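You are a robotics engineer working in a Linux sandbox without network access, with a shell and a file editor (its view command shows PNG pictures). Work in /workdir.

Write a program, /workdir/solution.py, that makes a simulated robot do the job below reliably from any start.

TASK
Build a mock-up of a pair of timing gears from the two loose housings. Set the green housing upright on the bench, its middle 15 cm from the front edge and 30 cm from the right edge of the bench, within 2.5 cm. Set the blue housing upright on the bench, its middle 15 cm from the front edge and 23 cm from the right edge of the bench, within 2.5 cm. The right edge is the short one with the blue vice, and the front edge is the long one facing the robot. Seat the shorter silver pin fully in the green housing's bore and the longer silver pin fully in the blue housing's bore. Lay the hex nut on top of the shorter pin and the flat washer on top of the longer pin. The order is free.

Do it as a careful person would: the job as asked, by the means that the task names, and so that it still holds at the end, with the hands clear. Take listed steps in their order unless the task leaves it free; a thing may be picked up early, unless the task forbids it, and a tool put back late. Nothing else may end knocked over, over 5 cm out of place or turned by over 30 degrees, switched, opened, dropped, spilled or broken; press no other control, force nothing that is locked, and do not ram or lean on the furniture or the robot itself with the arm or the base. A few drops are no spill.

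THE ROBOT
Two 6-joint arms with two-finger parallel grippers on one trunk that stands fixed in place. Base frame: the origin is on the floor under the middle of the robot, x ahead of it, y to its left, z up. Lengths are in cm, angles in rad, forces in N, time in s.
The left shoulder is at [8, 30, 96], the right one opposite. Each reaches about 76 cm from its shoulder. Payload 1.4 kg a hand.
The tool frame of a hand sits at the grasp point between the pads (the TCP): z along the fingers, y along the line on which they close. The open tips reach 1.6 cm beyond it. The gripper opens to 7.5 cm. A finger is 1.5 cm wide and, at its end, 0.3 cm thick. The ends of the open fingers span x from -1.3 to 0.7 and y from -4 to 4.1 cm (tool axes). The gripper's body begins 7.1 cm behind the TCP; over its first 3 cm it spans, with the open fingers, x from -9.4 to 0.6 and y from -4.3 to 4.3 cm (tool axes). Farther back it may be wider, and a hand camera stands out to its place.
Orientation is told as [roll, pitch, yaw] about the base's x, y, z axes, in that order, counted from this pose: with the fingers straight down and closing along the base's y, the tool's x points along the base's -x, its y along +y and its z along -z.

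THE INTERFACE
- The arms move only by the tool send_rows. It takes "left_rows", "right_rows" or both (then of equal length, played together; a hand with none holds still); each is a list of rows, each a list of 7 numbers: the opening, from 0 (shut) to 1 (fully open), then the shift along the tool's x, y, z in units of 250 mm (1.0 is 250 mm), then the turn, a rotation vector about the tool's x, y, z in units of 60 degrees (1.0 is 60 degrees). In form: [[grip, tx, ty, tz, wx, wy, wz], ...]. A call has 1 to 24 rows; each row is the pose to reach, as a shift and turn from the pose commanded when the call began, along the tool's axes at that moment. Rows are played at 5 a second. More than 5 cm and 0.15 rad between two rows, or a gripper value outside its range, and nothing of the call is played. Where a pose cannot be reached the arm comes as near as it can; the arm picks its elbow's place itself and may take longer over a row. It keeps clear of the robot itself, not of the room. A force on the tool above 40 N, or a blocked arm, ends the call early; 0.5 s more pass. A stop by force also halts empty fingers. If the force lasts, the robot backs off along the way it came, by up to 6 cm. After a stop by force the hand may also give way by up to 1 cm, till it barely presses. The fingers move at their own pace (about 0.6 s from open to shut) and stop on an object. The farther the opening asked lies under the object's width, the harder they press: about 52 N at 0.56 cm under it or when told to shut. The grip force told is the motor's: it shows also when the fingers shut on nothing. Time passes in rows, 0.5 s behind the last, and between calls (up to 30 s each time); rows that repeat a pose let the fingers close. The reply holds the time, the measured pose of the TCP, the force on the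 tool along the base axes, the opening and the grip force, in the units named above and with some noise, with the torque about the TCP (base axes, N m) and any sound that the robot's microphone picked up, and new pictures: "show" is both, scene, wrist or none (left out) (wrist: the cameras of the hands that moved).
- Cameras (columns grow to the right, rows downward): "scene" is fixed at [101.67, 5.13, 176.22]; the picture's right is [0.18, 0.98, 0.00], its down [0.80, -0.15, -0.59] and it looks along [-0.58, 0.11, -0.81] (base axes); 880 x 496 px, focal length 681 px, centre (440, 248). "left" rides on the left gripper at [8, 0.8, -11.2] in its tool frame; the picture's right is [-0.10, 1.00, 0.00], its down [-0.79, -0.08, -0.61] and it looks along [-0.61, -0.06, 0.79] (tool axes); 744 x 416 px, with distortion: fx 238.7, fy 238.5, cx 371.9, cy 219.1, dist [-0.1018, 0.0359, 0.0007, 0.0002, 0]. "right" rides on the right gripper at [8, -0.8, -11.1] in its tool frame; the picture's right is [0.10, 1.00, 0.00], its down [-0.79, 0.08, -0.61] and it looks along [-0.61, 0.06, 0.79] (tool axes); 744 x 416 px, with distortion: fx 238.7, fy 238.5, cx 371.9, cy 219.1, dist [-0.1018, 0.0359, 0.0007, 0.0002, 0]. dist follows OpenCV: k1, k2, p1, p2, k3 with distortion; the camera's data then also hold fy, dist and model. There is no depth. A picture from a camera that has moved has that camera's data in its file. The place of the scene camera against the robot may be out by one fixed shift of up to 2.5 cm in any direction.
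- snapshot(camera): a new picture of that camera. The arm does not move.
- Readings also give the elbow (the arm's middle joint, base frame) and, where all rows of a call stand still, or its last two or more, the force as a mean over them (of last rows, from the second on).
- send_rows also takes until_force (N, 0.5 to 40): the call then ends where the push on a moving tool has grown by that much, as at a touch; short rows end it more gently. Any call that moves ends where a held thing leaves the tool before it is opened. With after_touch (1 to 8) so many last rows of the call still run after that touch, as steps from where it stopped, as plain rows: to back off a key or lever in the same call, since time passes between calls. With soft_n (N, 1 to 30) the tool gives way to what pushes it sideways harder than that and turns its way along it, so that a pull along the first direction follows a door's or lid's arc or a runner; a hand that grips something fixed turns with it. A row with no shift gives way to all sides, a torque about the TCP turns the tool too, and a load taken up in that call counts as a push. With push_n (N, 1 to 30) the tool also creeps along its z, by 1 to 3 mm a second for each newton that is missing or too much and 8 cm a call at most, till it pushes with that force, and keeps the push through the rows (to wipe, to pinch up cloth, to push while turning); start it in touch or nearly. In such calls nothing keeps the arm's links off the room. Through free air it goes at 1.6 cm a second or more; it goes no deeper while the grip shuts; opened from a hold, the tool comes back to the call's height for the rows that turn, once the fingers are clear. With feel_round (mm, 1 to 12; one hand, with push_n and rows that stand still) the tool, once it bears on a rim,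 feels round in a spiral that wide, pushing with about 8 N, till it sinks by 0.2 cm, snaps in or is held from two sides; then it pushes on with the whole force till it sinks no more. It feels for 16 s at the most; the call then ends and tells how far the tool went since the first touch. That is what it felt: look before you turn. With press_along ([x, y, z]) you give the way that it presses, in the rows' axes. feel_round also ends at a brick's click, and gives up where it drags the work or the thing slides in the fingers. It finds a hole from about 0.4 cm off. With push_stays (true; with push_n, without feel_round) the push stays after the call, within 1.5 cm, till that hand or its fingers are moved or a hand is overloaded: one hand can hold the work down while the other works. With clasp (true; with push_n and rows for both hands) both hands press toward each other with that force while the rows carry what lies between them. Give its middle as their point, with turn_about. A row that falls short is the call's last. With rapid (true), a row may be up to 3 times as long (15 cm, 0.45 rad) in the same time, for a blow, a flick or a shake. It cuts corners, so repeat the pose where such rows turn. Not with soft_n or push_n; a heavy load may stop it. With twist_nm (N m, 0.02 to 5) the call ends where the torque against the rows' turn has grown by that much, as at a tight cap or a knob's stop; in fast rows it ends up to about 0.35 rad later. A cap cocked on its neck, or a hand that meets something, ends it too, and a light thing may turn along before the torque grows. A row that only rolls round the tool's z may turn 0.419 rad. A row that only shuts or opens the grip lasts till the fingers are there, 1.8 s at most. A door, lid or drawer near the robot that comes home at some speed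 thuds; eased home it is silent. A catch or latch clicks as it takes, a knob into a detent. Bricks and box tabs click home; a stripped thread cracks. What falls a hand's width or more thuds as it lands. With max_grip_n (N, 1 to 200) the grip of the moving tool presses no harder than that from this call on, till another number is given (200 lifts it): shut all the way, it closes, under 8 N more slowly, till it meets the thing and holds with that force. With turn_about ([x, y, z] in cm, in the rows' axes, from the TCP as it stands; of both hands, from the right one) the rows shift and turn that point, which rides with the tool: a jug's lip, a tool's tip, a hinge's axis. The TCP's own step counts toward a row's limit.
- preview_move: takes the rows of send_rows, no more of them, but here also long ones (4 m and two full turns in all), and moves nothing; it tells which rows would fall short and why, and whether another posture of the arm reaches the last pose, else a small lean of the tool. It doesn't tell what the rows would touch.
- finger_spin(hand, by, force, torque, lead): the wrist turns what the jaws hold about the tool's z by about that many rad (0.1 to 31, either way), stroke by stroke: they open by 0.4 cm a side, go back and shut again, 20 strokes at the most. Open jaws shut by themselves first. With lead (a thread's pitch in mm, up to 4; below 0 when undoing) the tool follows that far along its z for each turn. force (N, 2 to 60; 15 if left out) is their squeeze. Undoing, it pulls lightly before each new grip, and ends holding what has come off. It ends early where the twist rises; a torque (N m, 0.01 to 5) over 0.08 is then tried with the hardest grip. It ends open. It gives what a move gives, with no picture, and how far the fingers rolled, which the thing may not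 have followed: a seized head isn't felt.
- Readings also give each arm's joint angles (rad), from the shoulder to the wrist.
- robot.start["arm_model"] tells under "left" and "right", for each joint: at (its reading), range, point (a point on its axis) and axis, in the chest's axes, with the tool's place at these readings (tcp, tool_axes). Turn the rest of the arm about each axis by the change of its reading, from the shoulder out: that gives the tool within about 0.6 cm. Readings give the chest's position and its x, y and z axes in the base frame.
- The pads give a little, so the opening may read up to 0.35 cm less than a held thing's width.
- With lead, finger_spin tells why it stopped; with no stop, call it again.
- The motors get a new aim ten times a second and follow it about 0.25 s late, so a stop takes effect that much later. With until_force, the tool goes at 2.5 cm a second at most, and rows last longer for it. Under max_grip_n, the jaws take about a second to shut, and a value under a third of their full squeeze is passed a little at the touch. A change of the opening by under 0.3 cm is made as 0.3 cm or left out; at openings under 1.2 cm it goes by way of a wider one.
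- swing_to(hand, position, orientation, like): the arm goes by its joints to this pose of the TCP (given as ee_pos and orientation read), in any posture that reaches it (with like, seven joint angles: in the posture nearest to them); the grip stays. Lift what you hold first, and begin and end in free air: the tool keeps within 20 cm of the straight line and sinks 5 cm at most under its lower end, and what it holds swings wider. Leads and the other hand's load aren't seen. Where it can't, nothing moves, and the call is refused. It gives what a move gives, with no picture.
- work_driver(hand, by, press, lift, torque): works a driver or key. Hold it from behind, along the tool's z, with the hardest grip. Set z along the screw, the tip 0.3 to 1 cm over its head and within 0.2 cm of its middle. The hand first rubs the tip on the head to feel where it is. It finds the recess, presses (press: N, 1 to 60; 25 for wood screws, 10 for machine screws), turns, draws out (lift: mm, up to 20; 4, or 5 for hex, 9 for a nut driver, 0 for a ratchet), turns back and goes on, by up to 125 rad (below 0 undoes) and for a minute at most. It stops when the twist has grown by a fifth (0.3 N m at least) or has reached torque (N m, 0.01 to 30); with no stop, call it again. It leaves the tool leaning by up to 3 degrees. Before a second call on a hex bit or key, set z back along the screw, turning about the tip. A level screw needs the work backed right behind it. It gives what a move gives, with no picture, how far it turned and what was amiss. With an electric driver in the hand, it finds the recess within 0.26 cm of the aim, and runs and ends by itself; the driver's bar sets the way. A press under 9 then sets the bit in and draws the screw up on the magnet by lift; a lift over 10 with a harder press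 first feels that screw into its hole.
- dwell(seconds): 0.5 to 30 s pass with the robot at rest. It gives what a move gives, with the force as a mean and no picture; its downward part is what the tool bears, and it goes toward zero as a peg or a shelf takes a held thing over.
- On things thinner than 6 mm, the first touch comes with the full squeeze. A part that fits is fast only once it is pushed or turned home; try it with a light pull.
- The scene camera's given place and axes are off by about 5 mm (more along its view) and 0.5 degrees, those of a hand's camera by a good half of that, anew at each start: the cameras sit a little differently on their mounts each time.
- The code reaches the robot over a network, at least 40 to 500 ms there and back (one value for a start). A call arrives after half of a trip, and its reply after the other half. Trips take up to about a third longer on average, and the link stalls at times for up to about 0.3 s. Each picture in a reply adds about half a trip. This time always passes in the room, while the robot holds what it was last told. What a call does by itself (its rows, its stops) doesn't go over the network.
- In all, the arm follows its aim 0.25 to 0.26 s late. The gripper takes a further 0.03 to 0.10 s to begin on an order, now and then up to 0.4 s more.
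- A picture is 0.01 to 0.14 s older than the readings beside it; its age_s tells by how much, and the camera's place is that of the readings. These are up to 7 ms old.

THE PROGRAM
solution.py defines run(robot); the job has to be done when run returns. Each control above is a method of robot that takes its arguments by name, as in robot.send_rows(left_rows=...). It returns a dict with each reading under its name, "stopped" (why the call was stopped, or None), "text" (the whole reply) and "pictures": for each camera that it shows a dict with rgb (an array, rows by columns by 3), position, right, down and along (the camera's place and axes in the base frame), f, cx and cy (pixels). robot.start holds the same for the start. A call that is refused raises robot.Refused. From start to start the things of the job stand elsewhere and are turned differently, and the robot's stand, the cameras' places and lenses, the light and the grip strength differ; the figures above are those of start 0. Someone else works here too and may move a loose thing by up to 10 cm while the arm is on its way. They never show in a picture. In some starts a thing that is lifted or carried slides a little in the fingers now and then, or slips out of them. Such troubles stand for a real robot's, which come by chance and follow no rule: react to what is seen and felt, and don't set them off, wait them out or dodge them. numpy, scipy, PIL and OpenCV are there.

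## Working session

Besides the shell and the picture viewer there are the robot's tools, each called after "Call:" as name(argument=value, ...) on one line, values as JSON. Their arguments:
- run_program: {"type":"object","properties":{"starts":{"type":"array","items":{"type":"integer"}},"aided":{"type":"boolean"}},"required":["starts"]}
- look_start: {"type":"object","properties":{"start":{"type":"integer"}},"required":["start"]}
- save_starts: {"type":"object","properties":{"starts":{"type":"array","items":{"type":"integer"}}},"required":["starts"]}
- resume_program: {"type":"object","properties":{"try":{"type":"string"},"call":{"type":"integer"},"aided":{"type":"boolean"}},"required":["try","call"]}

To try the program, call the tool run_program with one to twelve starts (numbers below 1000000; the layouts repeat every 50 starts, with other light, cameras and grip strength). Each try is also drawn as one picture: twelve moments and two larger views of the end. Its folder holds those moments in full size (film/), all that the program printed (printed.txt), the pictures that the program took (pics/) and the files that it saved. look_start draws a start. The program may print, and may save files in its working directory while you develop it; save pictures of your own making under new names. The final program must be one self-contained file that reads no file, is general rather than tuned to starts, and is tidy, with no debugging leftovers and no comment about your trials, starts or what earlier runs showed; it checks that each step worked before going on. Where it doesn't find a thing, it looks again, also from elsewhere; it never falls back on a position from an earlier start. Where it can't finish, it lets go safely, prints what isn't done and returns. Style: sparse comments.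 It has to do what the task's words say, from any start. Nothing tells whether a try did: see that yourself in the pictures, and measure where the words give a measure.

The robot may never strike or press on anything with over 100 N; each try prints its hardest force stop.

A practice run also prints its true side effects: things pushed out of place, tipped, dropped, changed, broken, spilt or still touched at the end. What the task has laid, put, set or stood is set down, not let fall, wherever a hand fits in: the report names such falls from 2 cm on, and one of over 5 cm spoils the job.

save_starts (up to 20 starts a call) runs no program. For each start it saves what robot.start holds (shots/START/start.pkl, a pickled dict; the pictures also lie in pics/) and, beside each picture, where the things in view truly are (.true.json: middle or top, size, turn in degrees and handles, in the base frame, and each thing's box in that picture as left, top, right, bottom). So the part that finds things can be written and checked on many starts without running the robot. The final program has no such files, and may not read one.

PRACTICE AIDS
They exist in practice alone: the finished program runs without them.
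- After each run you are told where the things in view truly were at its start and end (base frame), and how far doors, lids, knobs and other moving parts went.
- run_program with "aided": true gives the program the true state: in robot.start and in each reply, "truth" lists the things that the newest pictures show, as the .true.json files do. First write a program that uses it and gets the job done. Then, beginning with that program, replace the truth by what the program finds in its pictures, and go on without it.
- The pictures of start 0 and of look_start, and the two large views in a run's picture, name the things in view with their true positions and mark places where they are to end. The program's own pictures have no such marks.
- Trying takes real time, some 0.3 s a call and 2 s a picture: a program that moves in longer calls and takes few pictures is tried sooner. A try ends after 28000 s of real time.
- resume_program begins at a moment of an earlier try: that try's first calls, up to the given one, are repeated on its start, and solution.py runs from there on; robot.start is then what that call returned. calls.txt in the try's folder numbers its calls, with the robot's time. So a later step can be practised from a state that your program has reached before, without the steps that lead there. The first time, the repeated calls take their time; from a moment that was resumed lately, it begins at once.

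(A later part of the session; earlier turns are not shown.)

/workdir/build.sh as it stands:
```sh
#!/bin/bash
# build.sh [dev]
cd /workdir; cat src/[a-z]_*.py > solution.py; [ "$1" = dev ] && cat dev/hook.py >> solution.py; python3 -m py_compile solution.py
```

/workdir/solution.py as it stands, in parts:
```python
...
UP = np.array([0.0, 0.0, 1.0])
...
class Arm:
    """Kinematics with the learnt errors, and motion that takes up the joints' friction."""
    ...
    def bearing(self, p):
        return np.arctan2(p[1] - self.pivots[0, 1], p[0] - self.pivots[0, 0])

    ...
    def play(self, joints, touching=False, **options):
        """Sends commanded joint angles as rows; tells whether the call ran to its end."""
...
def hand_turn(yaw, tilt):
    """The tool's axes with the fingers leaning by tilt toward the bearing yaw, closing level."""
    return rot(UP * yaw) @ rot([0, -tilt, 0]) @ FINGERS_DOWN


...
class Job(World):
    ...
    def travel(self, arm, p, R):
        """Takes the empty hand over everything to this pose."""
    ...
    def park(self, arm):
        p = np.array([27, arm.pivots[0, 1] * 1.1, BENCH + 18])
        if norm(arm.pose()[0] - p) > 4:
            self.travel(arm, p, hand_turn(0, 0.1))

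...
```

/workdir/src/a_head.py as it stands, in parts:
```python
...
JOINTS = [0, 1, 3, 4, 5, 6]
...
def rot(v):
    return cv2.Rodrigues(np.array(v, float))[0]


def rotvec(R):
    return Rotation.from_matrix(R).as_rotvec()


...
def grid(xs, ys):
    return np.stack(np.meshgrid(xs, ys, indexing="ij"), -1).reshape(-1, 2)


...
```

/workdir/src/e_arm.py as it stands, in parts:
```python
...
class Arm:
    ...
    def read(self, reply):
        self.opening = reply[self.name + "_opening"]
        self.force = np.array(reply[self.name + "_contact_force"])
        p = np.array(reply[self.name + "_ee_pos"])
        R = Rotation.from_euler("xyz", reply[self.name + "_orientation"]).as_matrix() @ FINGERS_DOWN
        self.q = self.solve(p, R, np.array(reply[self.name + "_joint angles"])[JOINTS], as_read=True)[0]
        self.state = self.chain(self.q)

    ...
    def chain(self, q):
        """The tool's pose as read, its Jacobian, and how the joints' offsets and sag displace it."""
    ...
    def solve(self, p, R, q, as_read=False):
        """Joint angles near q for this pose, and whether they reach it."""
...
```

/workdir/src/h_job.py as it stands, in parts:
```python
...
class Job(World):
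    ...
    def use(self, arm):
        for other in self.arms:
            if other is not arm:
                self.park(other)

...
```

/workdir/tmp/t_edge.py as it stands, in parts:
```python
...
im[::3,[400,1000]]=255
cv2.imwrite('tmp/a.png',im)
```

Call:
run_program(starts=[13], aided=true)

```text
start 13: the program ran to its end; ended at 290 s after 226 calls; force stops 0; side effects: none; picture: runs/007_start13/film.png
truly, at the start (base frame, cm): spare bearing housing middle [47.8, 10.0, 83.0], turned 10.0 degrees; right bench top top [51.0, 29.0, 82.0], turned -90.0 degrees; chipped bearing housing middle [48.1, -15.2, 83.1], turned -7.0 degrees; short aluminium pin middle [54.4, 12.8, 84.4], turned -27.0 degrees; bore top [47.8, 10.0, 82.0], turned 30.0 degrees; aluminium pin middle [58.0, -5.5, 84.8], turned -95.0 degrees; bore top [48.1, -15.2, 82.0], turned -19.0 degrees; nut middle [42.3, -5.7, 82.4], turned 98.0 degrees; washer middle [46.3, -0.7, 82.1], turned -99.0 degrees
truly, at the end (base frame, cm): spare bearing housing middle [56.0, -0.2, 83.0], turned -4.0 degrees; right bench top top [51.0, 29.0, 82.0], turned -90.0 degrees; chipped bearing housing middle [51.1, -9.3, 83.1], turned -4.0 degrees; short aluminium pin middle [55.6, -0.4, 85.7], turned -57.0 degrees; bore top [56.0, -0.2, 82.0], turned 16.0 degrees; aluminium pin middle [50.5, -9.7, 86.5], turned -99.0 degrees; bore top [51.1, -9.3, 82.0], turned -16.0 degrees; nut middle [53.9, -4.3, 82.4], turned 94.0 degrees; washer middle [55.5, -8.6, 82.1], turned 167.0 degrees; parts scale tare button middle [66.4, 20.5, 83.9], slid to -0.0 (shut 0.0, open 0.2)
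truly, parts that move: parts scale tare button slides from 0 (shut) to 2 (open) mm: -0 at the start, -0 to -0 on the way, -0 at the end; vice jaw slides from 0 (shut) to 80 (open) mm: 0 at the start, 0 to 0 on the way, 0 at the end; vice screw bar turns from 0 (shut) to 200 (open) degrees: 0 at the start, 0 to 0 on the way, 0 at the end; spray bottle trigger turns from 0 (shut) to 20 (open) degrees: -0 at the start, -0 to -0 on the way, -0 at the end
calls 226 looks 60 cpu 28
```

```bash
cd /workdir; cat runs/007_start13/out.txt
```

```text
     L0 s  jump 
     found gr* 0.87/-1.0 gr 0.88/0.3 bl* 0.89/-1.0 bl 0.90/0.3
     L1 s gr 0.89/0.5 bl 0.89/0.6 jump 
     found pi* 0.77/-1.0 pi 0.80/0.3 pi* 0.62/-1.0 pi 0.64/0.3 nu* 0.76/-1.0 nu 0.66/0.2 wa* 0.89/-1.0 wa 0.85/0.2
     L2 r gr 0.83/1.1 nu 0.68/0.9 wa 0.69/1.5 jump [-0.6   0.57 -0.42]
     L3 r gr 0.91/0.8 bl 0.87/1.7 pi 0.75/0.5 pi 0.80/0.2 nu 0.72/0.4 wa 0.34/2.6 jump [ 0.19 -0.43  0.46]
     L4 l gr 0.91/0.8 nu 0.62/1.2 wa 0.46/1.9 jump [-1.05  0.43 -0.07]
     L5 l gr 0.94/0.9 bl 0.88/2.2 nu 0.65/1.2 wa 0.83/1.3 jump [-0.14  0.24 -0.16]
12 corner [ 36.14 -30.62] pins [np.float64(-0.5478189964323832), np.float64(0.25533546427399756)]
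12 plan blue right [15.   19.89 26.38] cost 0.10
     L6 r gr 0.78/0.5 bl 0.87/0.1 sh 0.79/0.7 nu 0.77/1.0 wa 0.79/0.1 jump [ 0.02 -0.11  0.08]
     L7 r gr 0.74/0.1 bl 0.87/0.2 sh 0.77/0.3 nu 0.78/1.4 wa 0.75/1.0 jump [ 0.05 -0.03 -0.  ]
21 above [-0.02  0.02 -0.14] | T [ 48.1 -15.2] z-0.05 tilt 0
22 at [-0.01  0.04  0.1 ] [-1.6 -0.6  2.7] | T [ 48.1 -15.2] z-0.05 tilt 0
     L8 r gr 0.72/1.4 bl 0.83/1.6 sh 0.77/0.5 nu 0.78/0.0 wa 0.79/1.4 jump [-0.12  0.07  0.05]
23 at [-0.11  0.14  0.15] | T [ 48.1 -15.2] z-0.05 tilt 0
24 grip 3.54 | T [ 48. -15.] z-0.05 tilt 0
     L9 r gr 0.74/0.1 bl 0.77/0.7 sh 0.74/0.3 nu 0.81/1.5 wa 0.77/1.1 jump [-0.08  0.03 -0.06]
26 route 0.00 | T [ 48.1 -15. ] z1.95 tilt 0
     L10 r gr 0.80/1.1 bl 0.84/0.1 nu 0.89/1.5 wa 0.82/0.7 jump [ 0.05 -0.12 -0.  ]
28 hover [-0.08 -0.33  0.5 ] 3.54 | T [51.4 -8.2] z0.55 tilt 1
     L11 r gr 0.82/1.0 bl 0.84/0.1 nu 0.88/0.0 wa 0.80/0.7 jump [-0.06  0.02 -0.06]
33 hover [-0.02  0.04  0.5 ] 3.54 | T [51.5 -7.9] z0.55 tilt 1
     L12 r gr 0.81/1.4 bl 0.86/0.1 nu 0.87/0.2 wa 0.83/0.6 jump [-0.03  0.03  0.04]
38 hover [-0.12  0.07  0.35] 3.54 | T [51.4 -7.9] z0.45 tilt 1
42 hover [-0.14 -0.04  0.36] 3.54 | T [51.3 -7.9] z0.35 tilt 2
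43 down [ 0.07 -0.05  0.03] [3.  1.1 2.6] | T [51.5 -7.9] z0.05 tilt 1
     L13 r gr 0.82/1.1 bl 0.83/0.1 nu 0.88/0.5 wa 0.82/0.7 jump [-0.08  0.08  0.  ]
44 down [-0.01  0.03  0.03] [3.  1.1 2.6] | T [51.5 -7.9] z0.05 tilt 1
     L14 r gr 0.95/1.3 bl 0.88/0.4 lo 0.67/0.7 sh 0.85/0.8 nu 0.82/0.2 wa 0.48/0.7 jump [-0.08  0.04 -0.02]
48 left [-0.02  0.06  0.  ] | T [51.5 -7.8] z-0.05 tilt 0
48 plan green left [ 20.   -25.56 -34.14] cost 0.23 | T [51.5 -7.8] z-0.05 tilt 0
     L15 l gr 0.94/0.9 sh 0.88/1.0 nu 0.67/0.7 wa 0.60/0.7 jump [-0.18  0.17 -0.05]
     L16 l gr 0.84/1.7 nu 0.66/2.6 wa 0.61/1.0 jump [-0.18 -0.18  0.08]
57 above [ 0.18 -0.07  0.14] | T [47.8 10. ] z0.00 tilt 0
60 at [-0.09  0.04  0.01] [ 5.3 -2.3  1.2] | T [47.8 10. ] z0.00 tilt 0
     L17 l gr 0.85/0.4 nu 0.65/1.3 wa 0.62/1.3 jump [-0.01  0.08 -0.03]
61 at [-0.11  0.12 -0.02] | T [47.8 10. ] z0.00 tilt 0
62 grip 3.98 | T [47.8 10.1] z0.00 tilt 0
     L18 l gr 0.84/0.3 nu 0.66/1.3 wa 0.66/1.2 jump [-0.03 -0.01 -0.02]
64 route 0.00 | T [48.1 10. ] z1.30 tilt 0
     L19 l gr 0.92/0.4 sh 0.67/1.1 nu 0.71/1.4 wa 0.84/0.6 jump [0.08 0.09 0.09]
66 hover [0.03 0.07 1.13] 3.98 | T [51.7 -0.9] z1.10 tilt 1
     L20 l gr 0.92/0.4 sh 0.75/0.9 nu 0.69/0.2 wa 0.84/0.2 jump [-0.03 -0.04 -0.01]
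71 hover [-0.48  0.04  0.57] 3.98 | T [51.1 -0.9] z0.60 tilt 2
     L21 l gr 0.93/0.4 sh 0.69/2.4 nu 0.72/1.8 wa 0.84/1.6 jump [-0.1  -0.16 -0.  ]
76 hover [-0.47  0.03  0.3 ] 3.98 | T [51.2 -0.9] z0.30 tilt 2
80 hover [ 0.22 -0.18  1.  ] 3.98 | T [51.8 -1.1] z1.00 tilt 2
81 down [ 0.4  -0.33  0.73] [0.1 0.2 0.7] | T [52.  -1.2] z0.90 tilt 2
     L22 l gr 0.92/0.4 bl 0.85/1.5 sh 0.72/2.6 nu 0.71/0.9 wa 0.88/0.3 jump [0.03 0.07 0.1 ]
82 down [ 0.44 -0.26  0.84] [0.1 0.2 0.7] | T [52.  -1.2] z0.90 tilt 2
     L23 l gr 0.92/0.8 bl 0.83/0.6 lo 0.73/0.6 sh 0.64/0.8 nu 0.74/1.0 wa 0.90/0.6 jump [-0.06  0.03  0.  ]
86 left [ 0.47 -0.1   0.  ] | T [52.1 -1.1] z0.00 tilt 0
86 plan long right [30.   25.79 26.55] cost 0.41 | T [52.1 -1.1] z0.00 tilt 0
     L24 r gr 0.93/0.5 bl 0.72/2.2 lo 0.75/0.6 sh 0.77/0.5 wa 0.88/1.6 jump [-0.03 -0.05 -0.07]
     L25 r gr 0.93/0.2 bl 0.63/1.6 lo 0.73/0.2 sh 0.75/1.2 wa 0.93/1.0 jump [-0.06 -0.04  0.03]
95 above [ 0.04  0.11 -0.13] | T [6.5 2.3] z-0.05 tilt 0
98 at [-0.05  0.03 -0.27] [-3.2 -1.  -1.3] | T [6.5 2.3] z-0.05 tilt 0
     L26 r gr 0.94/0.1 bl 0.70/1.4 lo 0.80/1.7 sh 0.76/0.8 wa 0.93/1.2 jump [-0.09  0.03 -0.05]
99 at [-0.13  0.07 -0.32] | T [6.5 2.3] z-0.05 tilt 0
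100 grip 2.38 | T [6.4 2.4] z0.05 tilt 0
     L27 r gr 0.94/0.5 bl 0.65/2.3 lo 0.58/1.0 sh 0.79/0.7 wa 0.91/0.2 jump [-0.07  0.01 -0.03]
102 route 2.28 | T [6.2 2.3] z0.95 tilt 1
     L28 r gr 0.91/0.2 bl 0.83/0.6 lo 0.79/0.6 sh 0.79/0.8 nu 0.86/2.3 wa 0.85/1.7 jump [-0.16 -0.14 -0.09]
104 hover [-0.18 -0.32  2.47] 2.38 | T [-0.2 -0.3] z2.45 tilt 1
     L29 r gr 0.93/1.6 bl 0.81/1.7 lo 0.82/0.4 sh 0.76/1.5 nu 0.85/1.6 wa 0.85/0.1 jump [-0.07  0.15  0.09]
109 hover [0.06 0.21 3.01] 2.38 | T [0.  0.2] z2.95 tilt 1
     L30 r gr 0.91/0.2 bl 0.77/0.1 lo 0.78/0.4 sh 0.78/0.2 nu 0.82/0.5 wa 0.85/0.8 jump [-0.09  0.07  0.01]
114 hover [-0.07  0.1   2.78] 2.38 | T [-0.2  0.1] z2.75 tilt 1
116 hover [-0.01 -0.03  2.78] 2.38 | T [-0.2  0. ] z2.75 tilt 1
117 down [1.38 0.8  2.19] [1.6 1.2 6.6] | T [0.  0.1] z2.25 tilt 5
     L31 r gr 0.93/1.8 bl 0.78/8.4 lo 0.75/1.3 sh 0.75/1.3 nu 0.89/1.0 wa 0.86/0.1 jump [-0.05  0.04  0.16]
118 down [0.2  0.23 2.34] [1.6 1.2 6.6] | T [0.  0.1] z2.25 tilt 5
     L32 r gr 0.92/0.1 bl 0.68/2.3 lo 0.39/3.8 sh 0.77/0.2 wa 0.80/2.7 jump [-0.09 -0.01 -0.07]
122 left [ 0.15 -0.4   0.  ] | T [-0.6 -0.5] z1.65 tilt 20
122 plan short left [ 25.   -19.38 -34.08] cost 0.29 | T [-0.6 -0.5] z1.65 tilt 20
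     L33 l gr 0.94/1.1 bl 0.78/0.6 lo 0.14/6.4 sh 0.89/0.5 nu 0.67/0.8 wa 0.62/0.8 jump [ 0.04 -0.11  0.14]
     L34 l gr 0.81/0.2 bl 0.79/0.1 lo 0.07/0.0 sh 0.88/0.6 wa 0.64/0.9 jump [ 0.03  0.03 -0.  ]
131 above [-0.27  0.03 -0.3 ] | T [ 2.3 13.9] z0.00 tilt 0
133 at [-0.05  0.01 -0.09] [0.  0.7 1.2] | T [ 2.3 13.9] z0.00 tilt 0
     L35 l gr 0.80/0.7 bl 0.83/0.8 lo 0.18/8.4 sh 0.88/0.9 wa 0.64/0.2 jump [-0.1  -0.12  0.07]
134 at [-0.14 -0.11 -0.03] | T [ 2.3 13.9] z0.00 tilt 0
135 grip 2.38 | T [ 2.3 13.8] z0.00 tilt 1
     L36 l gr 0.82/1.5 bl 0.78/1.3 lo 0.09/0.0 sh 0.81/0.2 wa 0.62/0.5 jump [-0.09 -0.09  0.01]
137 route 1.95 | T [ 2.  13.8] z0.90 tilt 1
     L37 l gr 0.83/0.1 bl 0.79/2.0 sh 0.80/0.4 nu 0.72/1.1 wa 0.84/0.4 jump [ 0.03  0.09 -0.02]
139 hover [0.01 0.01 2.7 ] 2.38 | T [-0.1  0. ] z2.70 tilt 1
     L38 l gr 0.90/3.0 bl 0.82/0.8 sh 0.83/0.4 nu 0.72/2.1 wa 0.86/1.4 jump [-0.16 -0.12 -0.03]
144 hover [-0.14 -0.    2.47] 2.38 | T [-0.2  0. ] z2.40 tilt 1
     L39 l gr 0.89/1.5 bl 0.76/0.8 sh 0.82/0.4 nu 0.73/0.9 wa 0.82/0.6 jump [-0.09 -0.08  0.03]
146 hover [-0.07 -0.1   2.51] 2.38 | T [-0.2 -0.1] z2.50 tilt 1
150 hover [ 0.1  -0.09  3.03] 2.38 | T [ 0.  -0.1] z3.10 tilt 2
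151 down [ 0.98 -0.72  1.77] [-5.9  5.   2.2] | T [ 0.  -0.1] z2.00 tilt 5
     L40 l gr 0.84/4.7 bl 0.80/2.8 lo 0.25/10.4 sh 0.65/0.4 nu 0.75/1.2 wa 0.80/2.0 jump [ 0.03 -0.15  0.18]
152 down [ 0.18 -0.28  1.94] [-5.9  5.   2.2] | T [ 0.  -0.1] z2.00 tilt 5
     L41 l gr 0.79/3.0 bl 0.77/1.7 lo 0.13/5.8 sh 0.47/5.2 nu 0.73/1.4 wa 0.78/0.1 jump [-0.2  -0.03 -0.15]
156 left [ 1.19 -0.22  0.  ] | T [-0.4  0.6] z1.40 tilt 21
156 plan nut right [25.   40.84 31.02] cost 0.39 | T [-0.4  0.6] z1.40 tilt 21
     L42 r gr 0.68/0.4 nu 0.79/0.5 wa 0.88/1.2 jump [-0.   -0.07 -0.06]
     L43 r nu 0.81/0.4 wa 0.86/0.8 jump [-0.02 -0.   -0.05]
165 above [-0.13 -0.06  0.08] | T [-10.2  -4.6] z0.00 tilt 0
167 at [-0.04 -0.04 -0.05] [0.9 0.4 2.8] | T [-10.2  -4.6] z0.00 tilt 0
     L44 r nu 0.78/1.6 wa 0.85/1.1 jump [-0.14  0.14 -0.01]
168 at [-0.2   0.08 -0.06] | T [-10.2  -4.6] z0.00 tilt 0
169 grip 1.55 | T [-10.4  -4.4] z0.00 tilt 0
     L45 r nu 0.80/0.3 wa 0.80/1.5 jump [-0.03 -0.05 -0.05]
171 route 5.48 | T [-10.8  -4.7] z0.20 tilt 2
     L46 r gr 0.43/2.5 bl 0.70/2.0 lo 0.33/11.9 sh 0.32/9.3 nu 0.59/0.8 wa 0.80/1.7 jump [-0.13  0.14  0.01]
173 hover [-0.13  0.35  1.14] 1.55 | T [-1.  -1.3] z5.90 tilt 1
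     L47 r gr 0.40/2.9 bl 0.71/3.1 lo 0.36/12.6 sh 0.27/11.3 nu 0.65/0.6 wa 0.84/1.4 jump [-0.04  0.11  0.05]
178 hover [-0.01  0.31  0.98] 1.57 | T [-1.  -1.3] z5.80 tilt 1
     L48 r gr 0.33/0.2 bl 0.65/1.9 lo 0.34/0.0 sh 0.32/6.2 nu 0.68/0.6 wa 0.82/0.8 jump [0.   0.06 0.07]
183 hover [0.19 0.2  0.87] 1.57 | T [-1.2 -1.4] z5.70 tilt 1
187 hover [-0.27 -0.29  0.58] 1.57 | T [-1.5 -1.7] z5.50 tilt 0
188 down [-0.19 -1.43  0.11] [-4.9 -3.3 12. ] | T [-1.5 -2.5] z5.10 tilt 2
     L49 r gr 0.37/0.9 bl 0.61/1.0 lo 0.41/6.2 nu 0.66/0.6 wa 0.80/0.8 jump [ 0.01 -0.08  0.07]
189 down [-0.15 -1.49  0.17] [-4.9 -3.3 12. ] | T [-1.5 -2.5] z5.10 tilt 2
     L50 r gr 0.43/10.6 bl 0.63/12.0 lo 0.31/8.9 sh 0.31/4.4 nu 0.14/1.2 wa 0.65/3.8 jump [-0.06 -0.03 -0.07]
193 left [ 0.29 -1.54  0.  ] | T [-1.7 -3.9] z0.00 tilt 0
193 plan washer right [20.   36.84 25.58] cost 0.21 | T [-1.7 -3.9] z0.00 tilt 0
     L51 r gr 0.44/4.4 bl 0.60/3.5 lo 0.39/11.4 wa 0.74/3.2 jump [-0.06 -0.16 -0.07]
     L52 r bl 0.66/2.3 lo 0.30/4.2 wa 0.76/2.1 jump [-0.11  0.21  0.03]
201 above [0.18 0.11 0.03] | T [-4.3  7.9] z-0.03 tilt 0
202 at [0.16 0.16 0.12] [-1.5 -1.6  3.5] | T [-4.3  7.9] z-0.03 tilt 0
     L53 r bl 0.70/3.0 lo 0.22/2.2 wa 0.89/0.0 jump [-0.03 -0.05  0.06]
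203 at [0.14 0.12 0.18] | T [-4.3  7.9] z-0.03 tilt 0
204 grip 2.26 | T [-4.3  7.9] z-0.03 tilt 0
     L54 r bl 0.67/0.9 lo 0.24/0.1 wa 0.69/0.6 jump [-0.06  0.04 -0.04]
206 route 5.68 | T [-4.3  8. ] z0.88 tilt 0
     L55 r gr 0.42/3.2 bl 0.72/9.2 lo 0.29/6.3 sh 0.34/5.0 nu 0.24/2.9 wa 0.41/0.8 jump [-0.03  0.01 -0.  ]
208 hover [-0.17  0.15  0.76] 2.26 | T [1.6 0.8] z6.47 tilt 0
     L56 r gr 0.37/3.0 bl 0.64/1.0 lo 0.42/6.5 sh 0.27/3.7 nu 0.25/2.6 wa 0.40/0.8 jump [ 0.01 -0.08 -0.01]
213 hover [-0.67 -0.26  0.48] 2.26 | T [1.9 0.7] z6.28 tilt 0
     L57 r gr 0.33/3.0 bl 0.61/0.0 lo 0.45/3.4 sh 0.21/4.9 nu 0.23/3.3 wa 0.51/0.8 jump [-0.04 -0.01 -0.02]
218 hover [-0.05  0.    0.52] 2.26 | T [2.5 1. ] z6.28 tilt 0
219 hover [-0.01 -0.03  0.52] 2.26 | T [2.5 1. ] z6.38 tilt 0
220 down [ 0.07 -0.04  0.21] [4.7 2.  1.2] | T [2.6 1. ] z5.97 tilt 0
     L58 r gr 0.38/3.9 bl 0.62/1.1 lo 0.41/6.6 sh 0.23/4.9 nu 0.24/4.3 wa 0.49/0.0 jump [-0.04  0.04  0.  ]
221 down [ 0.11 -0.11  0.21] [4.7 2.  1.2] | T [2.6 1. ] z5.97 tilt 0
     L59 r gr 0.46/4.7 bl 0.57/0.6 sh 0.28/3.7 nu 0.22/2.3 wa 0.08/0.1 jump [-0.03 -0.   -0.02]
225 left [ 0.03 -0.17  0.  ] | T [5.  1.1] z-0.03 tilt 0
```

View /workdir/runs/007_start13/film.png

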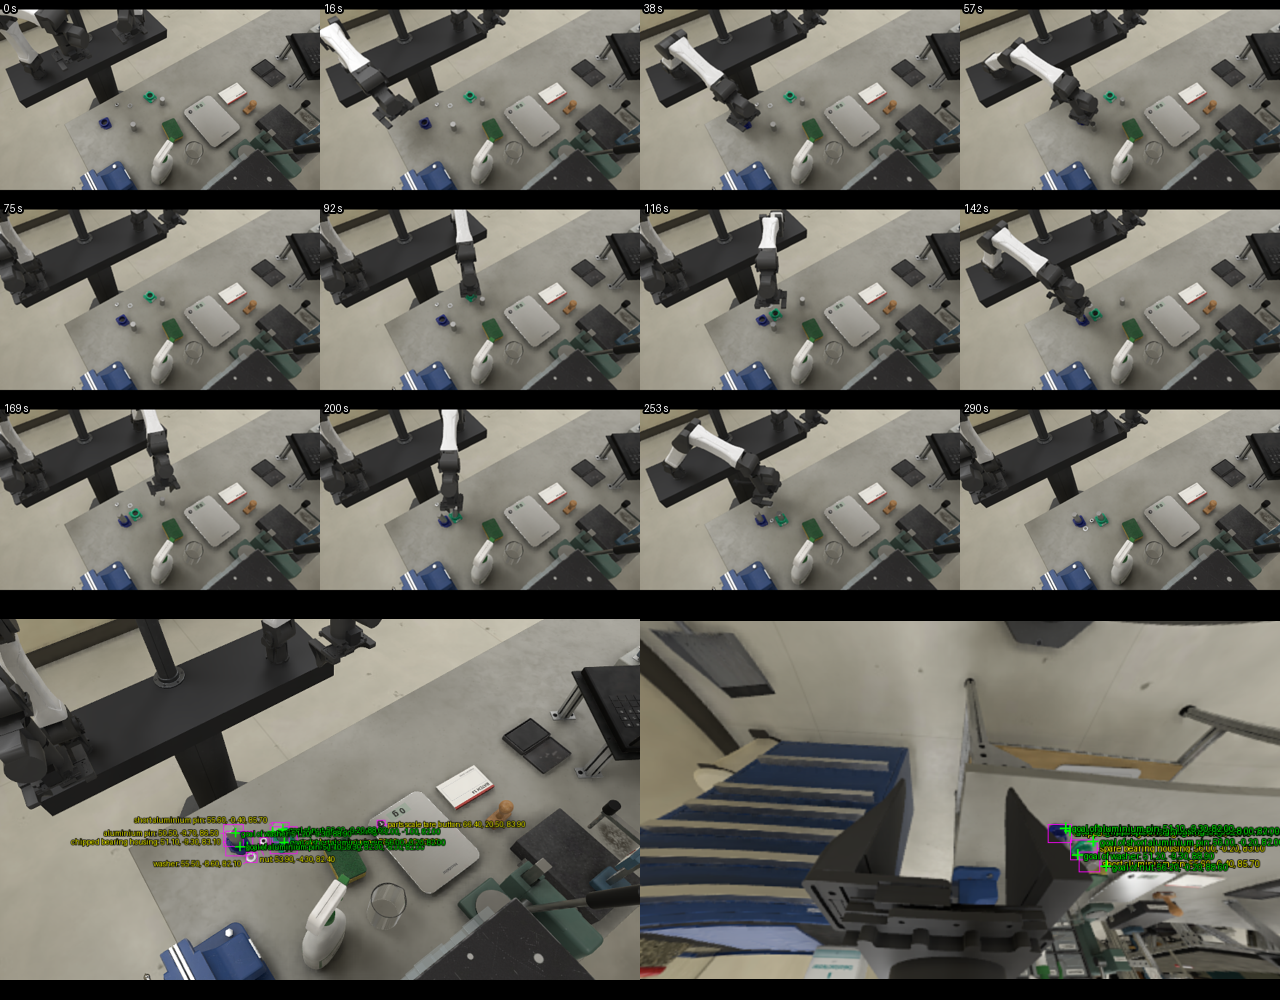

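```bash
cd /workdir; cat > tmp/lib.py <<'E'
import pickle,json,sys,time,glob,copy
exec(''.join(open(f).read() for f in sorted(glob.glob('/workdir/src/[a-z]_*.py'))))
np.set_printoptions(precision=2,suppress=True,linewidth=220)
NAMES={'spare bearing housing':'green','chipped bearing housing':'blue','short aluminium pin':'short','aluminium pin':'long','nut':'nut','washer':'washer'}
class Fake: pass
def load(run):
    L=pickle.load(open(glob.glob('/workdir/runs/'+run+'*/log.pkl')[0],'rb'));r=Fake();r.start=L['start'];return L,Job(r)
def picture(l): return {**l['pic'],'rgb':cv2.imdecode(l['pic']['rgb'],1)}
def restore(W,l):
    d=copy.deepcopy(l['state']);W.estimate.__dict__.update(d['est']);W.corner=d['corner']
    arms={a.name:a for a in W.arms}
    for a,s in zip(W.arms,d['arms']): a.__dict__.update(s)
    for p,s in zip(W.parts,d['parts']):
        p.__dict__.update(s);p.holder=arms.get(p.holder)
    return arms.get(l['arm'])
def commands(L,W):
    out=[];cur={a.name:a.chain(a.q)[:2] for a in W.arms};qc={a.name:a.q.copy() for a in W.arms}
    for i,(name,kw,rep,T) in enumerate(L['calls']):
        for a in W.arms:
            rows=kw.get(a.name+'_rows')
            if not rows: continue
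            p0,R0=cur[a.name];Q=[]
            for r in rows:
                p,R=p0+R0@np.array(r[1:4])*25,R0@rot(np.array(r[4:])*np.pi/3)
                qc[a.name]=a.solve(p,R,qc[a.name],as_read=True)[0];Q.append(qc[a.name])
            cur[a.name]=p,R;q0=a.q.copy();a.read(rep)
            out.append(dict(i=i+1,arm=a.name,Q=np.array(Q),q0=q0,q=a.q.copy(),rep=rep,kw=kw,T=T))
    return out
E
python3 - <<'E'
exec(open('tmp/lib.py').read())
L,W=load('007');C=commands(L,W);prev={}
for c in C:
    if c['arm'] in prev and (64<c['i']<83 or 103<c['i']<118 or 138<c['i']<152 or 28<c['i']<44):
        print(c['i'],c['arm'][0],len(c['Q']),'dc',np.degrees(c['Q'][-1]-prev[c['arm']]),'dq',np.degrees(c['q']-c['q0']),'lag',np.degrees(c['Q'][-1]-c['q']))
    prev[c['arm']]=c['Q'][-1]
E
```

```text
29 r 2 dc [ 0.37  0.63 -1.22  0.63  0.24  0.62] dq [ 0.32  0.76 -1.22  0.46  0.11  0.2 ] lag [ 0.12  0.31  0.32 -0.26  0.17  0.13]
30 r 2 dc [ 0.04 -1.41  0.    0.16  0.13  0.25] dq [ 0.08 -0.08  0.18 -0.1   0.21  0.35] lag [ 0.09 -1.02  0.14  0.    0.09  0.03]
31 r 2 dc [-0.48 -0.07 -0.17  0.25 -0.29 -0.41] dq [-0.17  0.03  0.02 -0.05 -0.01 -0.05] lag [-0.23 -1.12 -0.05  0.3  -0.19 -0.33]
32 r 2 dc [ 0.44 -0.09 -0.2   0.31 -0.07 -0.05] dq [ 0.11 -0.36  0.17 -0.04 -0.1  -0.  ] lag [ 0.1  -0.84 -0.41  0.65 -0.15 -0.37]
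34 r 2 dc [-0.37  1.68 -1.02  0.94 -0.06 -0.05] dq [-0.23  0.04 -0.29  0.94 -0.03 -0.38] lag [-0.04  0.8  -1.14  0.64 -0.18 -0.05]
35 r 2 dc [ 0.33  0.49 -0.71  0.    0.    0.4 ] dq [ 0.29  0.71 -1.68  0.58  0.14  0.21] lag [ 0.01  0.58 -0.17  0.07 -0.32  0.14]
36 r 2 dc [-0.14 -1.63  0.98 -0.67 -0.16  0.11] dq [-0.26 -0.28  1.06 -0.81 -0.55  0.08] lag [ 0.14 -0.78 -0.25  0.21  0.07  0.17]
37 r 2 dc [ 0.17  1.41 -0.07  0.2   0.39  0.03] dq [ 0.27  0.06  0.34 -0.08  0.46  0.1 ] lag [ 0.04  0.58 -0.67  0.49 -0.    0.1 ]
39 r 2 dc [-0.12  0.22 -0.73  0.57  0.   -0.  ] dq [-0.08  0.06 -0.24  0.51 -0.04 -0.07] lag [ 0.    0.73 -1.16  0.55  0.04  0.17]
40 r 2 dc [-0.04  0.17 -0.53  0.08  0.05 -0.26] dq [-0.03  0.41 -1.35  0.43 -0.    0.07] lag [-0.    0.5  -0.34  0.2   0.09 -0.15]
41 r 2 dc [-0.   -1.52  0.83 -0.35  0.05 -0.1 ] dq [ 0.11 -0.21  0.44 -0.34  0.06 -0.01] lag [-0.11 -0.81  0.06  0.19  0.08 -0.25]
42 r 2 dc [-0.11 -0.04  0.4   0.   -0.   -0.09] dq [-0.08 -0.04  0.7  -0.03  0.03  0.04] lag [-0.14 -0.81 -0.24  0.23  0.06 -0.39]
43 r 4 dc [-0.03  1.56  0.97 -1.53 -0.09 -0.14] dq [-0.06  0.22  0.38 -0.93  0.06 -0.29] lag [-0.11  0.53  0.35 -0.37 -0.1  -0.23]
65 l 13 dc [  8.94  26.26 -45.67  20.42  -0.29  -0.05] dq [  8.78  25.45 -45.2   20.26  -0.21   0.07] lag [ 0.14 -0.3  -0.77  0.27 -0.09 -0.15]
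67 l 2 dc [ 0.    1.02 -0.71  0.21  0.01  0.5 ] dq [-0.   -0.18  0.01 -0.12  0.   -0.  ] lag [ 0.14  0.9  -1.49  0.6  -0.08  0.35]
68 l 2 dc [ 0.08  1.2  -0.73  0.33  0.    0.5 ] dq [ 0.    0.49 -0.28 -0.21 -0.08  0.48] lag [ 0.22  1.6  -1.94  1.14 -0.    0.37]
69 l 2 dc [ 0.08  0.71 -0.46  0.55  0.09 -0.  ] dq [ 0.08  1.33 -1.5   1.08  0.08 -0.03] lag [ 0.22  0.98 -0.89  0.6   0.    0.4 ]
70 l 2 dc [-0.   -3.31  2.28 -0.54 -0.    0.04] dq [ 0.2  -0.87  1.21  0.36  0.11  0.45] lag [ 0.02 -1.46  0.18 -0.29 -0.11 -0.01]
72 l 2 dc [-0.23  2.82 -1.65 -0.54 -0.14 -0.69] dq [-0.17  0.43 -0.34 -1.31 -0.2  -0.43] lag [-0.04  0.93 -1.13  0.48 -0.05 -0.27]
73 l 2 dc [-0.06 -2.44 -0.24  0.76  0.06 -0.  ] dq [-0.13 -0.15 -1.07  1.22  0.11 -0.28] lag [ 0.03 -1.36 -0.3   0.02 -0.1   0.01]
74 l 2 dc [ 0.07  2.38  1.34 -0.47 -0.05  0.28] dq [-0.05  0.45  0.35 -0.12 -0.27  0.06] lag [ 0.15  0.57  0.68 -0.34  0.12  0.22]
75 l 2 dc [ 0.12 -2.27  0.46 -0.33  0.23  0.21] dq [ 0.11 -1.03  2.15 -0.71  0.05  0.16] lag [ 0.16 -0.67 -1.    0.04  0.29  0.28]
77 l 2 dc [-0.34  1.79 -2.47  0.22  0.09 -0.29] dq [-0.07  0.22 -2.79 -0.12  0.36  0.02] lag [-0.11  0.9  -0.68  0.38  0.02 -0.03]
78 l 2 dc [-0.12  0.32  2.51  0.34 -0.27 -0.05] dq [-0.13  0.58  2.16  0.64 -0.11 -0.09] lag [-0.1   0.65 -0.33  0.07 -0.13  0.01]
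79 l 2 dc [-0.   -1.57 -1.83 -0.35 -0.14  0.3 ] dq [-0.19 -0.11 -0.74 -0.24 -0.13  0.19] lag [ 0.08 -0.81 -1.43 -0.03 -0.15  0.12]
80 l 2 dc [ 0.29 -0.11 -0.02 -0.05  0.   -0.27] dq [ 0.23 -1.02  0.73 -0.97 -0.04 -0.17] lag [ 0.14  0.09 -2.18  0.89 -0.11  0.01]
81 l 6 dc [-0.    1.4   1.04 -0.84 -0.   -0.  ] dq [ 0.03  0.55 -0.42 -0.37  0.02  0.02] lag [ 0.12  0.94 -0.72  0.43 -0.12 -0.01]
105 r 2 dc [ 0.26 -1.05  1.39 -1.81 -0.47 -0.59] dq [ 0.36 -1.1   1.21 -1.31 -0.01 -0.18] lag [ 0.13 -1.28  0.6  -1.33 -0.31 -0.29]
106 r 2 dc [-0.2   1.4   0.18 -0.51 -0.12  0.  ] dq [-0.13  0.14  0.24 -1.02 -0.2  -0.13] lag [ 0.06 -0.02  0.54 -0.82 -0.23 -0.15]
107 r 2 dc [-0.   -1.35 -1.28  1.3   0.46  0.39] dq [ 0.03 -0.19 -0.32  0.64  0.12  0.03] lag [ 0.03 -1.17 -0.41 -0.15  0.11  0.21]
108 r 2 dc [ 0.    1.27  1.22 -0.79 -0.39  0.09] dq [-0.1   0.07  0.17 -0.38 -0.3   0.06] lag [ 0.13  0.02  0.63 -0.57  0.02  0.24]
110 r 2 dc [-0.05 -0.01  0.37  0.    0.3   0.02] dq [0.1  0.04 0.21 0.11 0.46 0.14] lag [-0.02 -0.04  0.79 -0.68 -0.14  0.11]
111 r 2 dc [-0.15 -1.19  0.15 -0.1  -0.25 -0.38] dq [-0.06 -0.15  0.74 -0.31 -0.17 -0.23] lag [-0.11 -1.07  0.2  -0.46 -0.22 -0.04]
112 r 2 dc [-0.09  1.13 -1.2   0.21 -0.09  0.26] dq [-0.14  0.11 -0.81  0.52 -0.06  0.07] lag [-0.06 -0.05 -0.2  -0.77 -0.25  0.15]
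113 r 2 dc [ 0.24 -0.    0.61 -0.3   0.    0.04] dq [ 0.02 -0.04  0.37 -0.56 -0.21 -0.09] lag [ 0.17 -0.01  0.04 -0.51 -0.04  0.29]
115 r 2 dc [-0.27 -0.   -0.27  0.1   0.11  0.19] dq [-0.02 -0.01 -0.02  0.15  0.16  0.28] lag [-0.08  0.   -0.21 -0.56 -0.09  0.2 ]
116 r 2 dc [-0.03  0.   -0.01 -0.03 -0.06 -0.09] dq [-0.04  0.   -0.03  0.03  0.01  0.02] lag [-0.07  0.   -0.18 -0.61 -0.16  0.09]
117 r 12 dc [-0.    1.94  4.3  -6.06 -0.06 -0.09] dq [ 0.09  0.25  2.6  -6.76 -0.08  0.19] lag [-0.16  1.69  1.52  0.09 -0.14 -0.19]
140 l 2 dc [-0.53 -2.04  2.74 -2.12 -0.36 -0.01] dq [-0.3  -0.38  2.   -1.56 -0.29 -0.01] lag [-0.12 -0.98 -0.24 -0.17 -0.18 -0.13]
141 l 2 dc [ 0.44 -0.25 -1.11  0.81 -0.06  0.  ] dq [ 0.2  -0.16 -0.59  0.57 -0.04 -0.08] lag [ 0.13 -1.07 -0.76  0.06 -0.19 -0.05]
142 l 2 dc [ 0.   -0.08  0.73 -0.55  0.    0.07] dq [ 0.05  0.07 -0.17  0.1   0.03  0.05] lag [ 0.07 -1.22  0.14 -0.59 -0.22 -0.03]
143 l 2 dc [-0.23 -0.16  0.38 -0.43 -0.04 -0.  ] dq [-0.14 -0.06  0.14 -0.07 -0.04 -0.07] lag [-0.02 -1.31  0.39 -0.94 -0.22  0.05]
145 l 2 dc [-0.1  -0.17  0.31 -0.55 -0.17 -0.  ] dq [-0.11  0.04 -0.07 -0.26 -0.22  0.  ] lag [-0.01 -1.53  0.77 -1.23 -0.16  0.05]
147 l 2 dc [-0.09 -0.34  0.64 -0.5  -0.04 -0.04] dq [ 0.02 -0.27  0.8  -0.7   0.04  0.06] lag [-0.11 -1.6   0.61 -1.03 -0.25 -0.06]
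148 l 2 dc [-0.11 -0.08 -0.14  0.62 -0.08 -0.11] dq [-0.05 -0.54  0.81 -0.22 -0.06 -0.09] lag [-0.17 -1.14 -0.34 -0.18 -0.27 -0.07]
149 l 2 dc [-0.05  0.47 -0.98  0.43  0.   -0.  ] dq [-0.06 -0.04 -1.12  0.53  0.04  0.04] lag [-0.17 -0.63 -0.2  -0.29 -0.32 -0.12]
150 l 2 dc [-0.    0.5   0.16 -0.11 -0.06 -0.05] dq [ 0.04 -0.05  0.13 -0.14 -0.01 -0.01] lag [-0.21 -0.07 -0.18 -0.27 -0.37 -0.16]
151 l 12 dc [-0.03  1.17  5.17 -5.73 -0.03 -0.03] dq [-0.09 -0.4   4.48 -6.78 -0.36  0.03] lag [-0.15  1.5   0.51  0.78 -0.04 -0.22]
```

```bash
cd /workdir; python3 - <<'E'
exec(open('tmp/lib.py').read())
L,W=load('007');C=commands(L,W);prev={}
A={a.name:a for a in W.arms}
rows=[]
for c in C:
    a=A[c['arm']];p,R,J,_=a.chain(c['q']);pc,Rc=a.chain(c['Q'][-1])[:2]
    r=c['rep'];F=np.array(r[a.name+'_contact_force']);Tq=np.array(r[a.name+'_torque'])
    tau=-(J[:3].T@Tq+J[3:].T@F/100)
    rows.append((c['i'],c['arm'],np.degrees(c['Q'][-1]-c['q']),tau))
    if (64<c['i']<83 or 138<c['i']<152):
        print(c['i'],r['time'],'lag',np.degrees(c['Q'][-1]-c['q']),'tau',tau,'dp',pc-p,np.degrees(rotvec(Rc@R.T)))
import matplotlib;matplotlib.use('Agg');import matplotlib.pyplot as plt
f,ax=plt.subplots(2,6,figsize=(18,7))
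for k,n in enumerate(('right','left')):
    X=np.array([r[2] for r in rows if r[1]==n]);Y=np.array([r[3] for r in rows if r[1]==n]);I=[r[0] for r in rows if r[1]==n]
    for j in range(6): ax[k,j].scatter(X[:,j],Y[:,j],c=I,s=10);ax[k,j].grid()
plt.tight_layout();plt.savefig('tmp/a.png',dpi=80)
E
```

```text
65 95.9 lag [ 0.14 -0.3  -0.77  0.27 -0.09 -0.15] tau [ 0.03 -0.52 -0.2   0.08 -0.03  0.05] dp [ 0.11 -0.26  0.67] [-0.48 -0.64 -0.31]
67 97.4 lag [ 0.14  0.9  -1.49  0.6  -0.08  0.35] tau [-0.04 -2.21 -2.86 -2.32  0.03  0.02] dp [ 0.05 -0.26 -0.1 ] [-0.18  0.12  0.15]
68 98.4 lag [ 0.22  1.6  -1.94  1.14 -0.    0.37] tau [-0.13  0.31  0.51  0.45  0.    0.06] dp [-0.13 -0.2  -0.58] [0.34 0.74 0.13]
69 99.4 lag [ 0.22  0.98 -0.89  0.6   0.    0.4 ] tau [ 0.07  0.51  0.24 -0.01 -0.05  0.05] dp [-0.2  -0.15 -0.5 ] [0.28 0.64 0.15]
70 100.4 lag [ 0.02 -1.46  0.18 -0.29 -0.11 -0.01] tau [ 0.49  0.73  2.03  2.2  -0.15  0.05] dp [ 0.21 -0.21  1.29] [-0.99 -1.22 -0.07]
72 101.8 lag [-0.04  0.93 -1.13  0.48 -0.05 -0.27] tau [-0.03 -1.7  -2.82 -2.62 -0.03  0.  ] dp [ 0.1  -0.01 -0.31] [ 0.21  0.19 -0.23]
73 102.8 lag [ 0.03 -1.36 -0.3   0.02 -0.1   0.01] tau [-0.47 -0.57  0.63  1.24  0.14 -0.08] dp [ 0.23 -0.24  1.44] [-1.03 -1.28 -0.06]
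74 103.8 lag [ 0.15  0.57  0.68 -0.34  0.12  0.22] tau [-0.39 -1.8  -2.64 -2.32  0.07 -0.01] dp [-0.27  0.04 -0.86] [0.55 0.73 0.1 ]
75 104.8 lag [ 0.16 -0.67 -1.    0.04  0.29  0.28] tau [ 0.13 -1.62 -1.15 -0.42 -0.02  0.1 ] dp [ 0.35 -0.37  1.16] [-0.82 -1.43  0.2 ]
77 106.2 lag [-0.11  0.9  -0.68  0.38  0.02 -0.03] tau [ 0.29 -1.02 -1.88 -1.85 -0.03  0.02] dp [ 0.03  0.12 -0.52] [0.37 0.47 0.09]
78 107.2 lag [-0.1   0.65 -0.33  0.07 -0.13  0.01] tau [-0.33 -1.86 -3.18 -2.95  0.12 -0.07] dp [ 0.02  0.06 -0.43] [0.12 0.39 0.06]
79 108.2 lag [ 0.08 -0.81 -1.43 -0.03 -0.15  0.12] tau [-0.41 -0.09  1.21  1.67  0.04 -0.  ] dp [ 0.51 -0.52  1.53] [-1.46 -1.76 -0.04]
80 109.2 lag [ 0.14  0.09 -2.18  0.89 -0.11  0.01] tau [-0.51 -0.47  0.36  0.77  0.16 -0.06] dp [ 0.28 -0.41  1.01] [-0.78 -0.92 -0.18]
81 111.0 lag [ 0.12  0.94 -0.72  0.43 -0.12 -0.01] tau [ 0.12  0.35  0.19  0.01 -0.05  0.01] dp [-0.13 -0.09 -0.54] [ 0.28  0.59 -0.18]
140 186.2 lag [-0.12 -0.98 -0.24 -0.17 -0.18 -0.13] tau [ 0.03  1.19  2.77  2.45 -0.02 -0.01] dp [ 0.26 -0.1   1.08] [-0.86 -1.09 -0.09]
141 187.2 lag [ 0.13 -1.07 -0.76  0.06 -0.19 -0.05] tau [ 0.03 -1.85 -1.31 -0.45  0.   -0.03] dp [ 0.21 -0.36  1.44] [-1.13 -1.37 -0.27]
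142 188.4 lag [ 0.07 -1.22  0.14 -0.59 -0.22 -0.03] tau [ 0.2   0.13  1.08  1.13 -0.05  0.02] dp [ 0.17 -0.28  1.15] [-1.11 -1.26 -0.21]
143 189.4 lag [-0.02 -1.31  0.39 -0.94 -0.22  0.05] tau [-0.1  -0.06  0.82  0.96  0.02 -0.07] dp [ 0.26 -0.24  1.15] [-1.24 -1.41 -0.05]
145 190.8 lag [-0.01 -1.53  0.77 -1.23 -0.16  0.05] tau [-0.05  0.    1.17  1.3  -0.02  0.01] dp [ 0.25 -0.23  1.17] [-1.27 -1.53 -0.04]
147 192.3 lag [-0.11 -1.6   0.61 -1.03 -0.25 -0.06] tau [-0.34  0.52  1.91  1.84  0.09 -0.07] dp [ 0.29 -0.15  1.3 ] [-1.3  -1.55 -0.07]
148 193.3 lag [-0.17 -1.14 -0.34 -0.18 -0.27 -0.07] tau [-0.55 -0.84 -1.2  -0.85  0.15  0.  ] dp [ 0.32 -0.11  1.3 ] [-1.11 -1.26 -0.03]
149 194.3 lag [-0.17 -0.63 -0.2  -0.29 -0.32 -0.12] tau [-0.06 -1.62 -2.03 -1.37  0.01  0.  ] dp [ 0.26 -0.08  0.76] [-0.81 -0.8  -0.1 ]
150 195.3 lag [-0.21 -0.07 -0.18 -0.27 -0.37 -0.16] tau [-0.14 -0.28 -0.39 -0.29  0.04 -0.04] dp [ 0.21 -0.01  0.21] [-0.49 -0.29 -0.12]
151 198.4 lag [-0.15  1.5   0.51  0.78 -0.04 -0.22] tau [ 0.44  0.64 -1.14 -1.54 -0.11 -0.01] dp [-0.52  0.55 -1.85] [ 1.66  2.25 -0.06]Traceback (most recent call last):
  File "<stdin>", line 12, in <module>
ModuleNotFoundError: No module named 'matplotlib'
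```

```bash
cd /workdir; python3 - <<'E'
exec(open('tmp/lib.py').read())
L,W=load('007');C=commands(L,W);prev={}
A={a.name:a for a in W.arms}
for c in C:
    a=A[c['arm']];r=c['rep']
    if (64<c['i']<83):
        print(c['i'],'read',np.degrees(np.array(r[a.name+'_joint angles'])[JOINTS]),'mine',np.degrees(c['q']-np.array(r[a.name+'_joint angles'])[JOINTS]),r[a.name+'_contact_force'],r[a.name+'_torque'],r.get(a.name+'_mean force'))
print(C[55]['rep']['text'])
E
```

```text
65 read [35.41 59.87 42.   55.   90.93  0.69] mine [-0.03  0.23 -0.38  0.2  -0.05  0.02] [0.5, -0.2, -1.1] [0.01, -0.03, -0.04] None
67 read [35.41 59.99 41.42 55.18 90.93  0.69] mine [-0.04 -0.06  0.2  -0.08 -0.05  0.01] [-7.6, 5.3, -2.5] [-0.02, -0.01, -0.02] None
68 read [35.41 60.28 41.48 54.77 90.81  1.2 ] mine [-0.03  0.15 -0.14  0.11 -0.02 -0.02] [1.6, -1.3, 0.3] [0.07, 0.02, -0.05] None
69 read [35.52 61.59 40.11 55.81 90.81  1.09] mine [-0.07  0.16 -0.26  0.16  0.06  0.06] [-0.1, 0.3, 1.0] [0.03, -0.02, -0.03] None
70 read [35.7  60.91 40.91 56.38 90.99  1.6 ] mine [-0.04 -0.02  0.14 -0.06  0.    0.  ] [8.2, -4.7, -0.4] [0.02, 0.02, -0.02] None
72 read [35.52 61.19 40.79 54.89 90.93  1.2 ] mine [-0.04  0.13 -0.08  0.12 -0.14 -0.03] [-8.9, 6.2, -1.1] [0.02, -0.04, 0.02] None
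73 read [35.41 61.02 39.99 55.98 90.93  0.92] mine [-0.06  0.15 -0.35  0.25 -0.03 -0.02] [4.1, -4.0, -2.1] [0.0, 0.0, 0.04] None
74 read [35.29 61.59 40.11 56.09 90.58  0.92] mine [ 0.01  0.03 -0.11  0.02  0.04  0.04] [-8.3, 5.0, -1.6] [0.0, -0.08, 0.0] None
75 read [35.41 60.5  42.28 55.29 90.7   1.2 ] mine [ 0.    0.09 -0.14  0.11 -0.02 -0.09] [-1.0, 1.2, -2.9] [-0.05, -0.06, -0.09] None
77 read [35.29 60.68 39.59 55.18 91.1   1.09] mine [ 0.05  0.13 -0.23  0.11 -0.06  0.05] [-6.0, 4.9, -0.6] [-0.06, 0.02, -0.02] None
78 read [35.18 61.42 41.42 55.98 90.93  0.97] mine [ 0.04 -0.03  0.09 -0.05 -0.01  0.07] [-10.6, 6.6, -1.1] [-0.07, -0.06, 0.04] None
79 read [35.01 61.19 41.02 55.58 90.81  1.2 ] mine [ 0.02  0.08 -0.25  0.11 -0.02  0.03] [5.6, -4.8, -1.6] [0.08, -0.05, 0.0] None
80 read [35.29 60.28 41.42 54.77 90.81  1.09] mine [-0.03 -0.02  0.08 -0.07 -0.06 -0.02] [2.5, -2.9, -1.5] [0.01, 0.03, 0.01] None
81 read [35.29 60.62 41.42 54.09 90.81  1.09] mine [-0.01  0.2  -0.33  0.25 -0.04  0.  ] [0.1, 0.2, 0.7] [0.02, 0.01, 0.0] None
time: 106.2
left_ee_pos: [51.96, -2.34, 86.79]
left_orientation: [0.009, -0.429, -0.595]
left_contact_force: [-6.0, 4.9, -0.6]
left_torque: [-0.06, 0.02, -0.02]
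left_opening: 3.98
left_grasp_force: 32.5
left_joint angles: [0.616, 1.059, 0.0, 0.691, 0.963, 1.59, 0.019]
left_elbow: [26.41, 15.49, 108.91]
right_ee_pos: [27.25, -32.81, 99.85]
right_orientation: [0.005, -0.11, -0.071]
right_contact_force: [1.6, 0.7, 0.8]
right_torque: [-0.04, -0.02, -0.04]
right_opening: 7.5
right_grasp_force: 0.1
right_joint angles: [-0.129, -0.15, 0.0, 1.876, 1.306, 1.559, -0.058]
right_elbow: [4.11, -29.68, 122.1]
left joints allow a turn about the tool's z of: [2.094, -2.094]
chest position: [-0.01, -0.01, 96.01]
chest axes: [[1.0, 0.0, 0.0], [0.0, 1.0, 0.0], [0.0, 0.0, 1.0]]
```

```bash
cd /workdir; cat > dev/exp1.py <<'E'

def _run(robot):
    W=Job(robot);a=W.arms[0];rng=np.random.default_rng(0)
    W.park(W.arms[1])
    p0=np.array([50,-8,93.]);yaw=a.bearing(p0);R=hand_turn(yaw,np.radians(30))
    W.travel(a,p0,R)
    out=np.array([np.cos(yaw),np.sin(yaw),0]);side=np.cross(UP,out)
    def Q(p): return a.solve(p,R,a.q,as_read=True)[0]
    def go(ps,tag): a.play([Q(p) for p in ps]);robot.calls[-1][1]['tag']=tag
    go([p0]*2,'0')
    for name,d,n,st in(('z',UP,14,.15),('r',out,7,.1),('s',side,6,.1)):
        for k in list(range(1,n+1))+list(range(n-1,-n-1,-1))+list(range(-n+1,1)):
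            go([p0+d*k*st],name)
    for k in range(3):
        go([p0+UP*(1.5 if k%2==0 else -1.5)],'step')
        for _ in range(4): go([p0+UP*(1.5 if k%2==0 else -1.5)],'hold')
    for k in range(8):
        d=rng.uniform(-2,1,3)
        go([p0+d,p0+UP*3,p0+UP*3]+[p0+UP*z for z in np.arange(2.5,-.1,-.5)]+[p0],'down')
    for k in range(8):
        d=rng.uniform(-2,1,3);go([p0+d,p0+d,p0],'rand')
        q=Q(p0);a.play([q+Arm.FRICTION*2.2*(1-i/18)*(-1)**i for i in range(19)]+[q]);robot.calls[-1][1]['tag']='dither'
    for k in range(8):
        d=rng.uniform(-2,1,3);go([p0+d,p0+d,p0],'rand')
        q=Q(p0);a.play([q+Arm.FRICTION*2.2*(1-(i//2)/11)*(-1)**(i//2) for i in range(23)]+[q]);robot.calls[-1][1]['tag']='dither2'
E
./build.sh dev; cat dev/exp1.py >> solution.py
```

```text
(no output)
```

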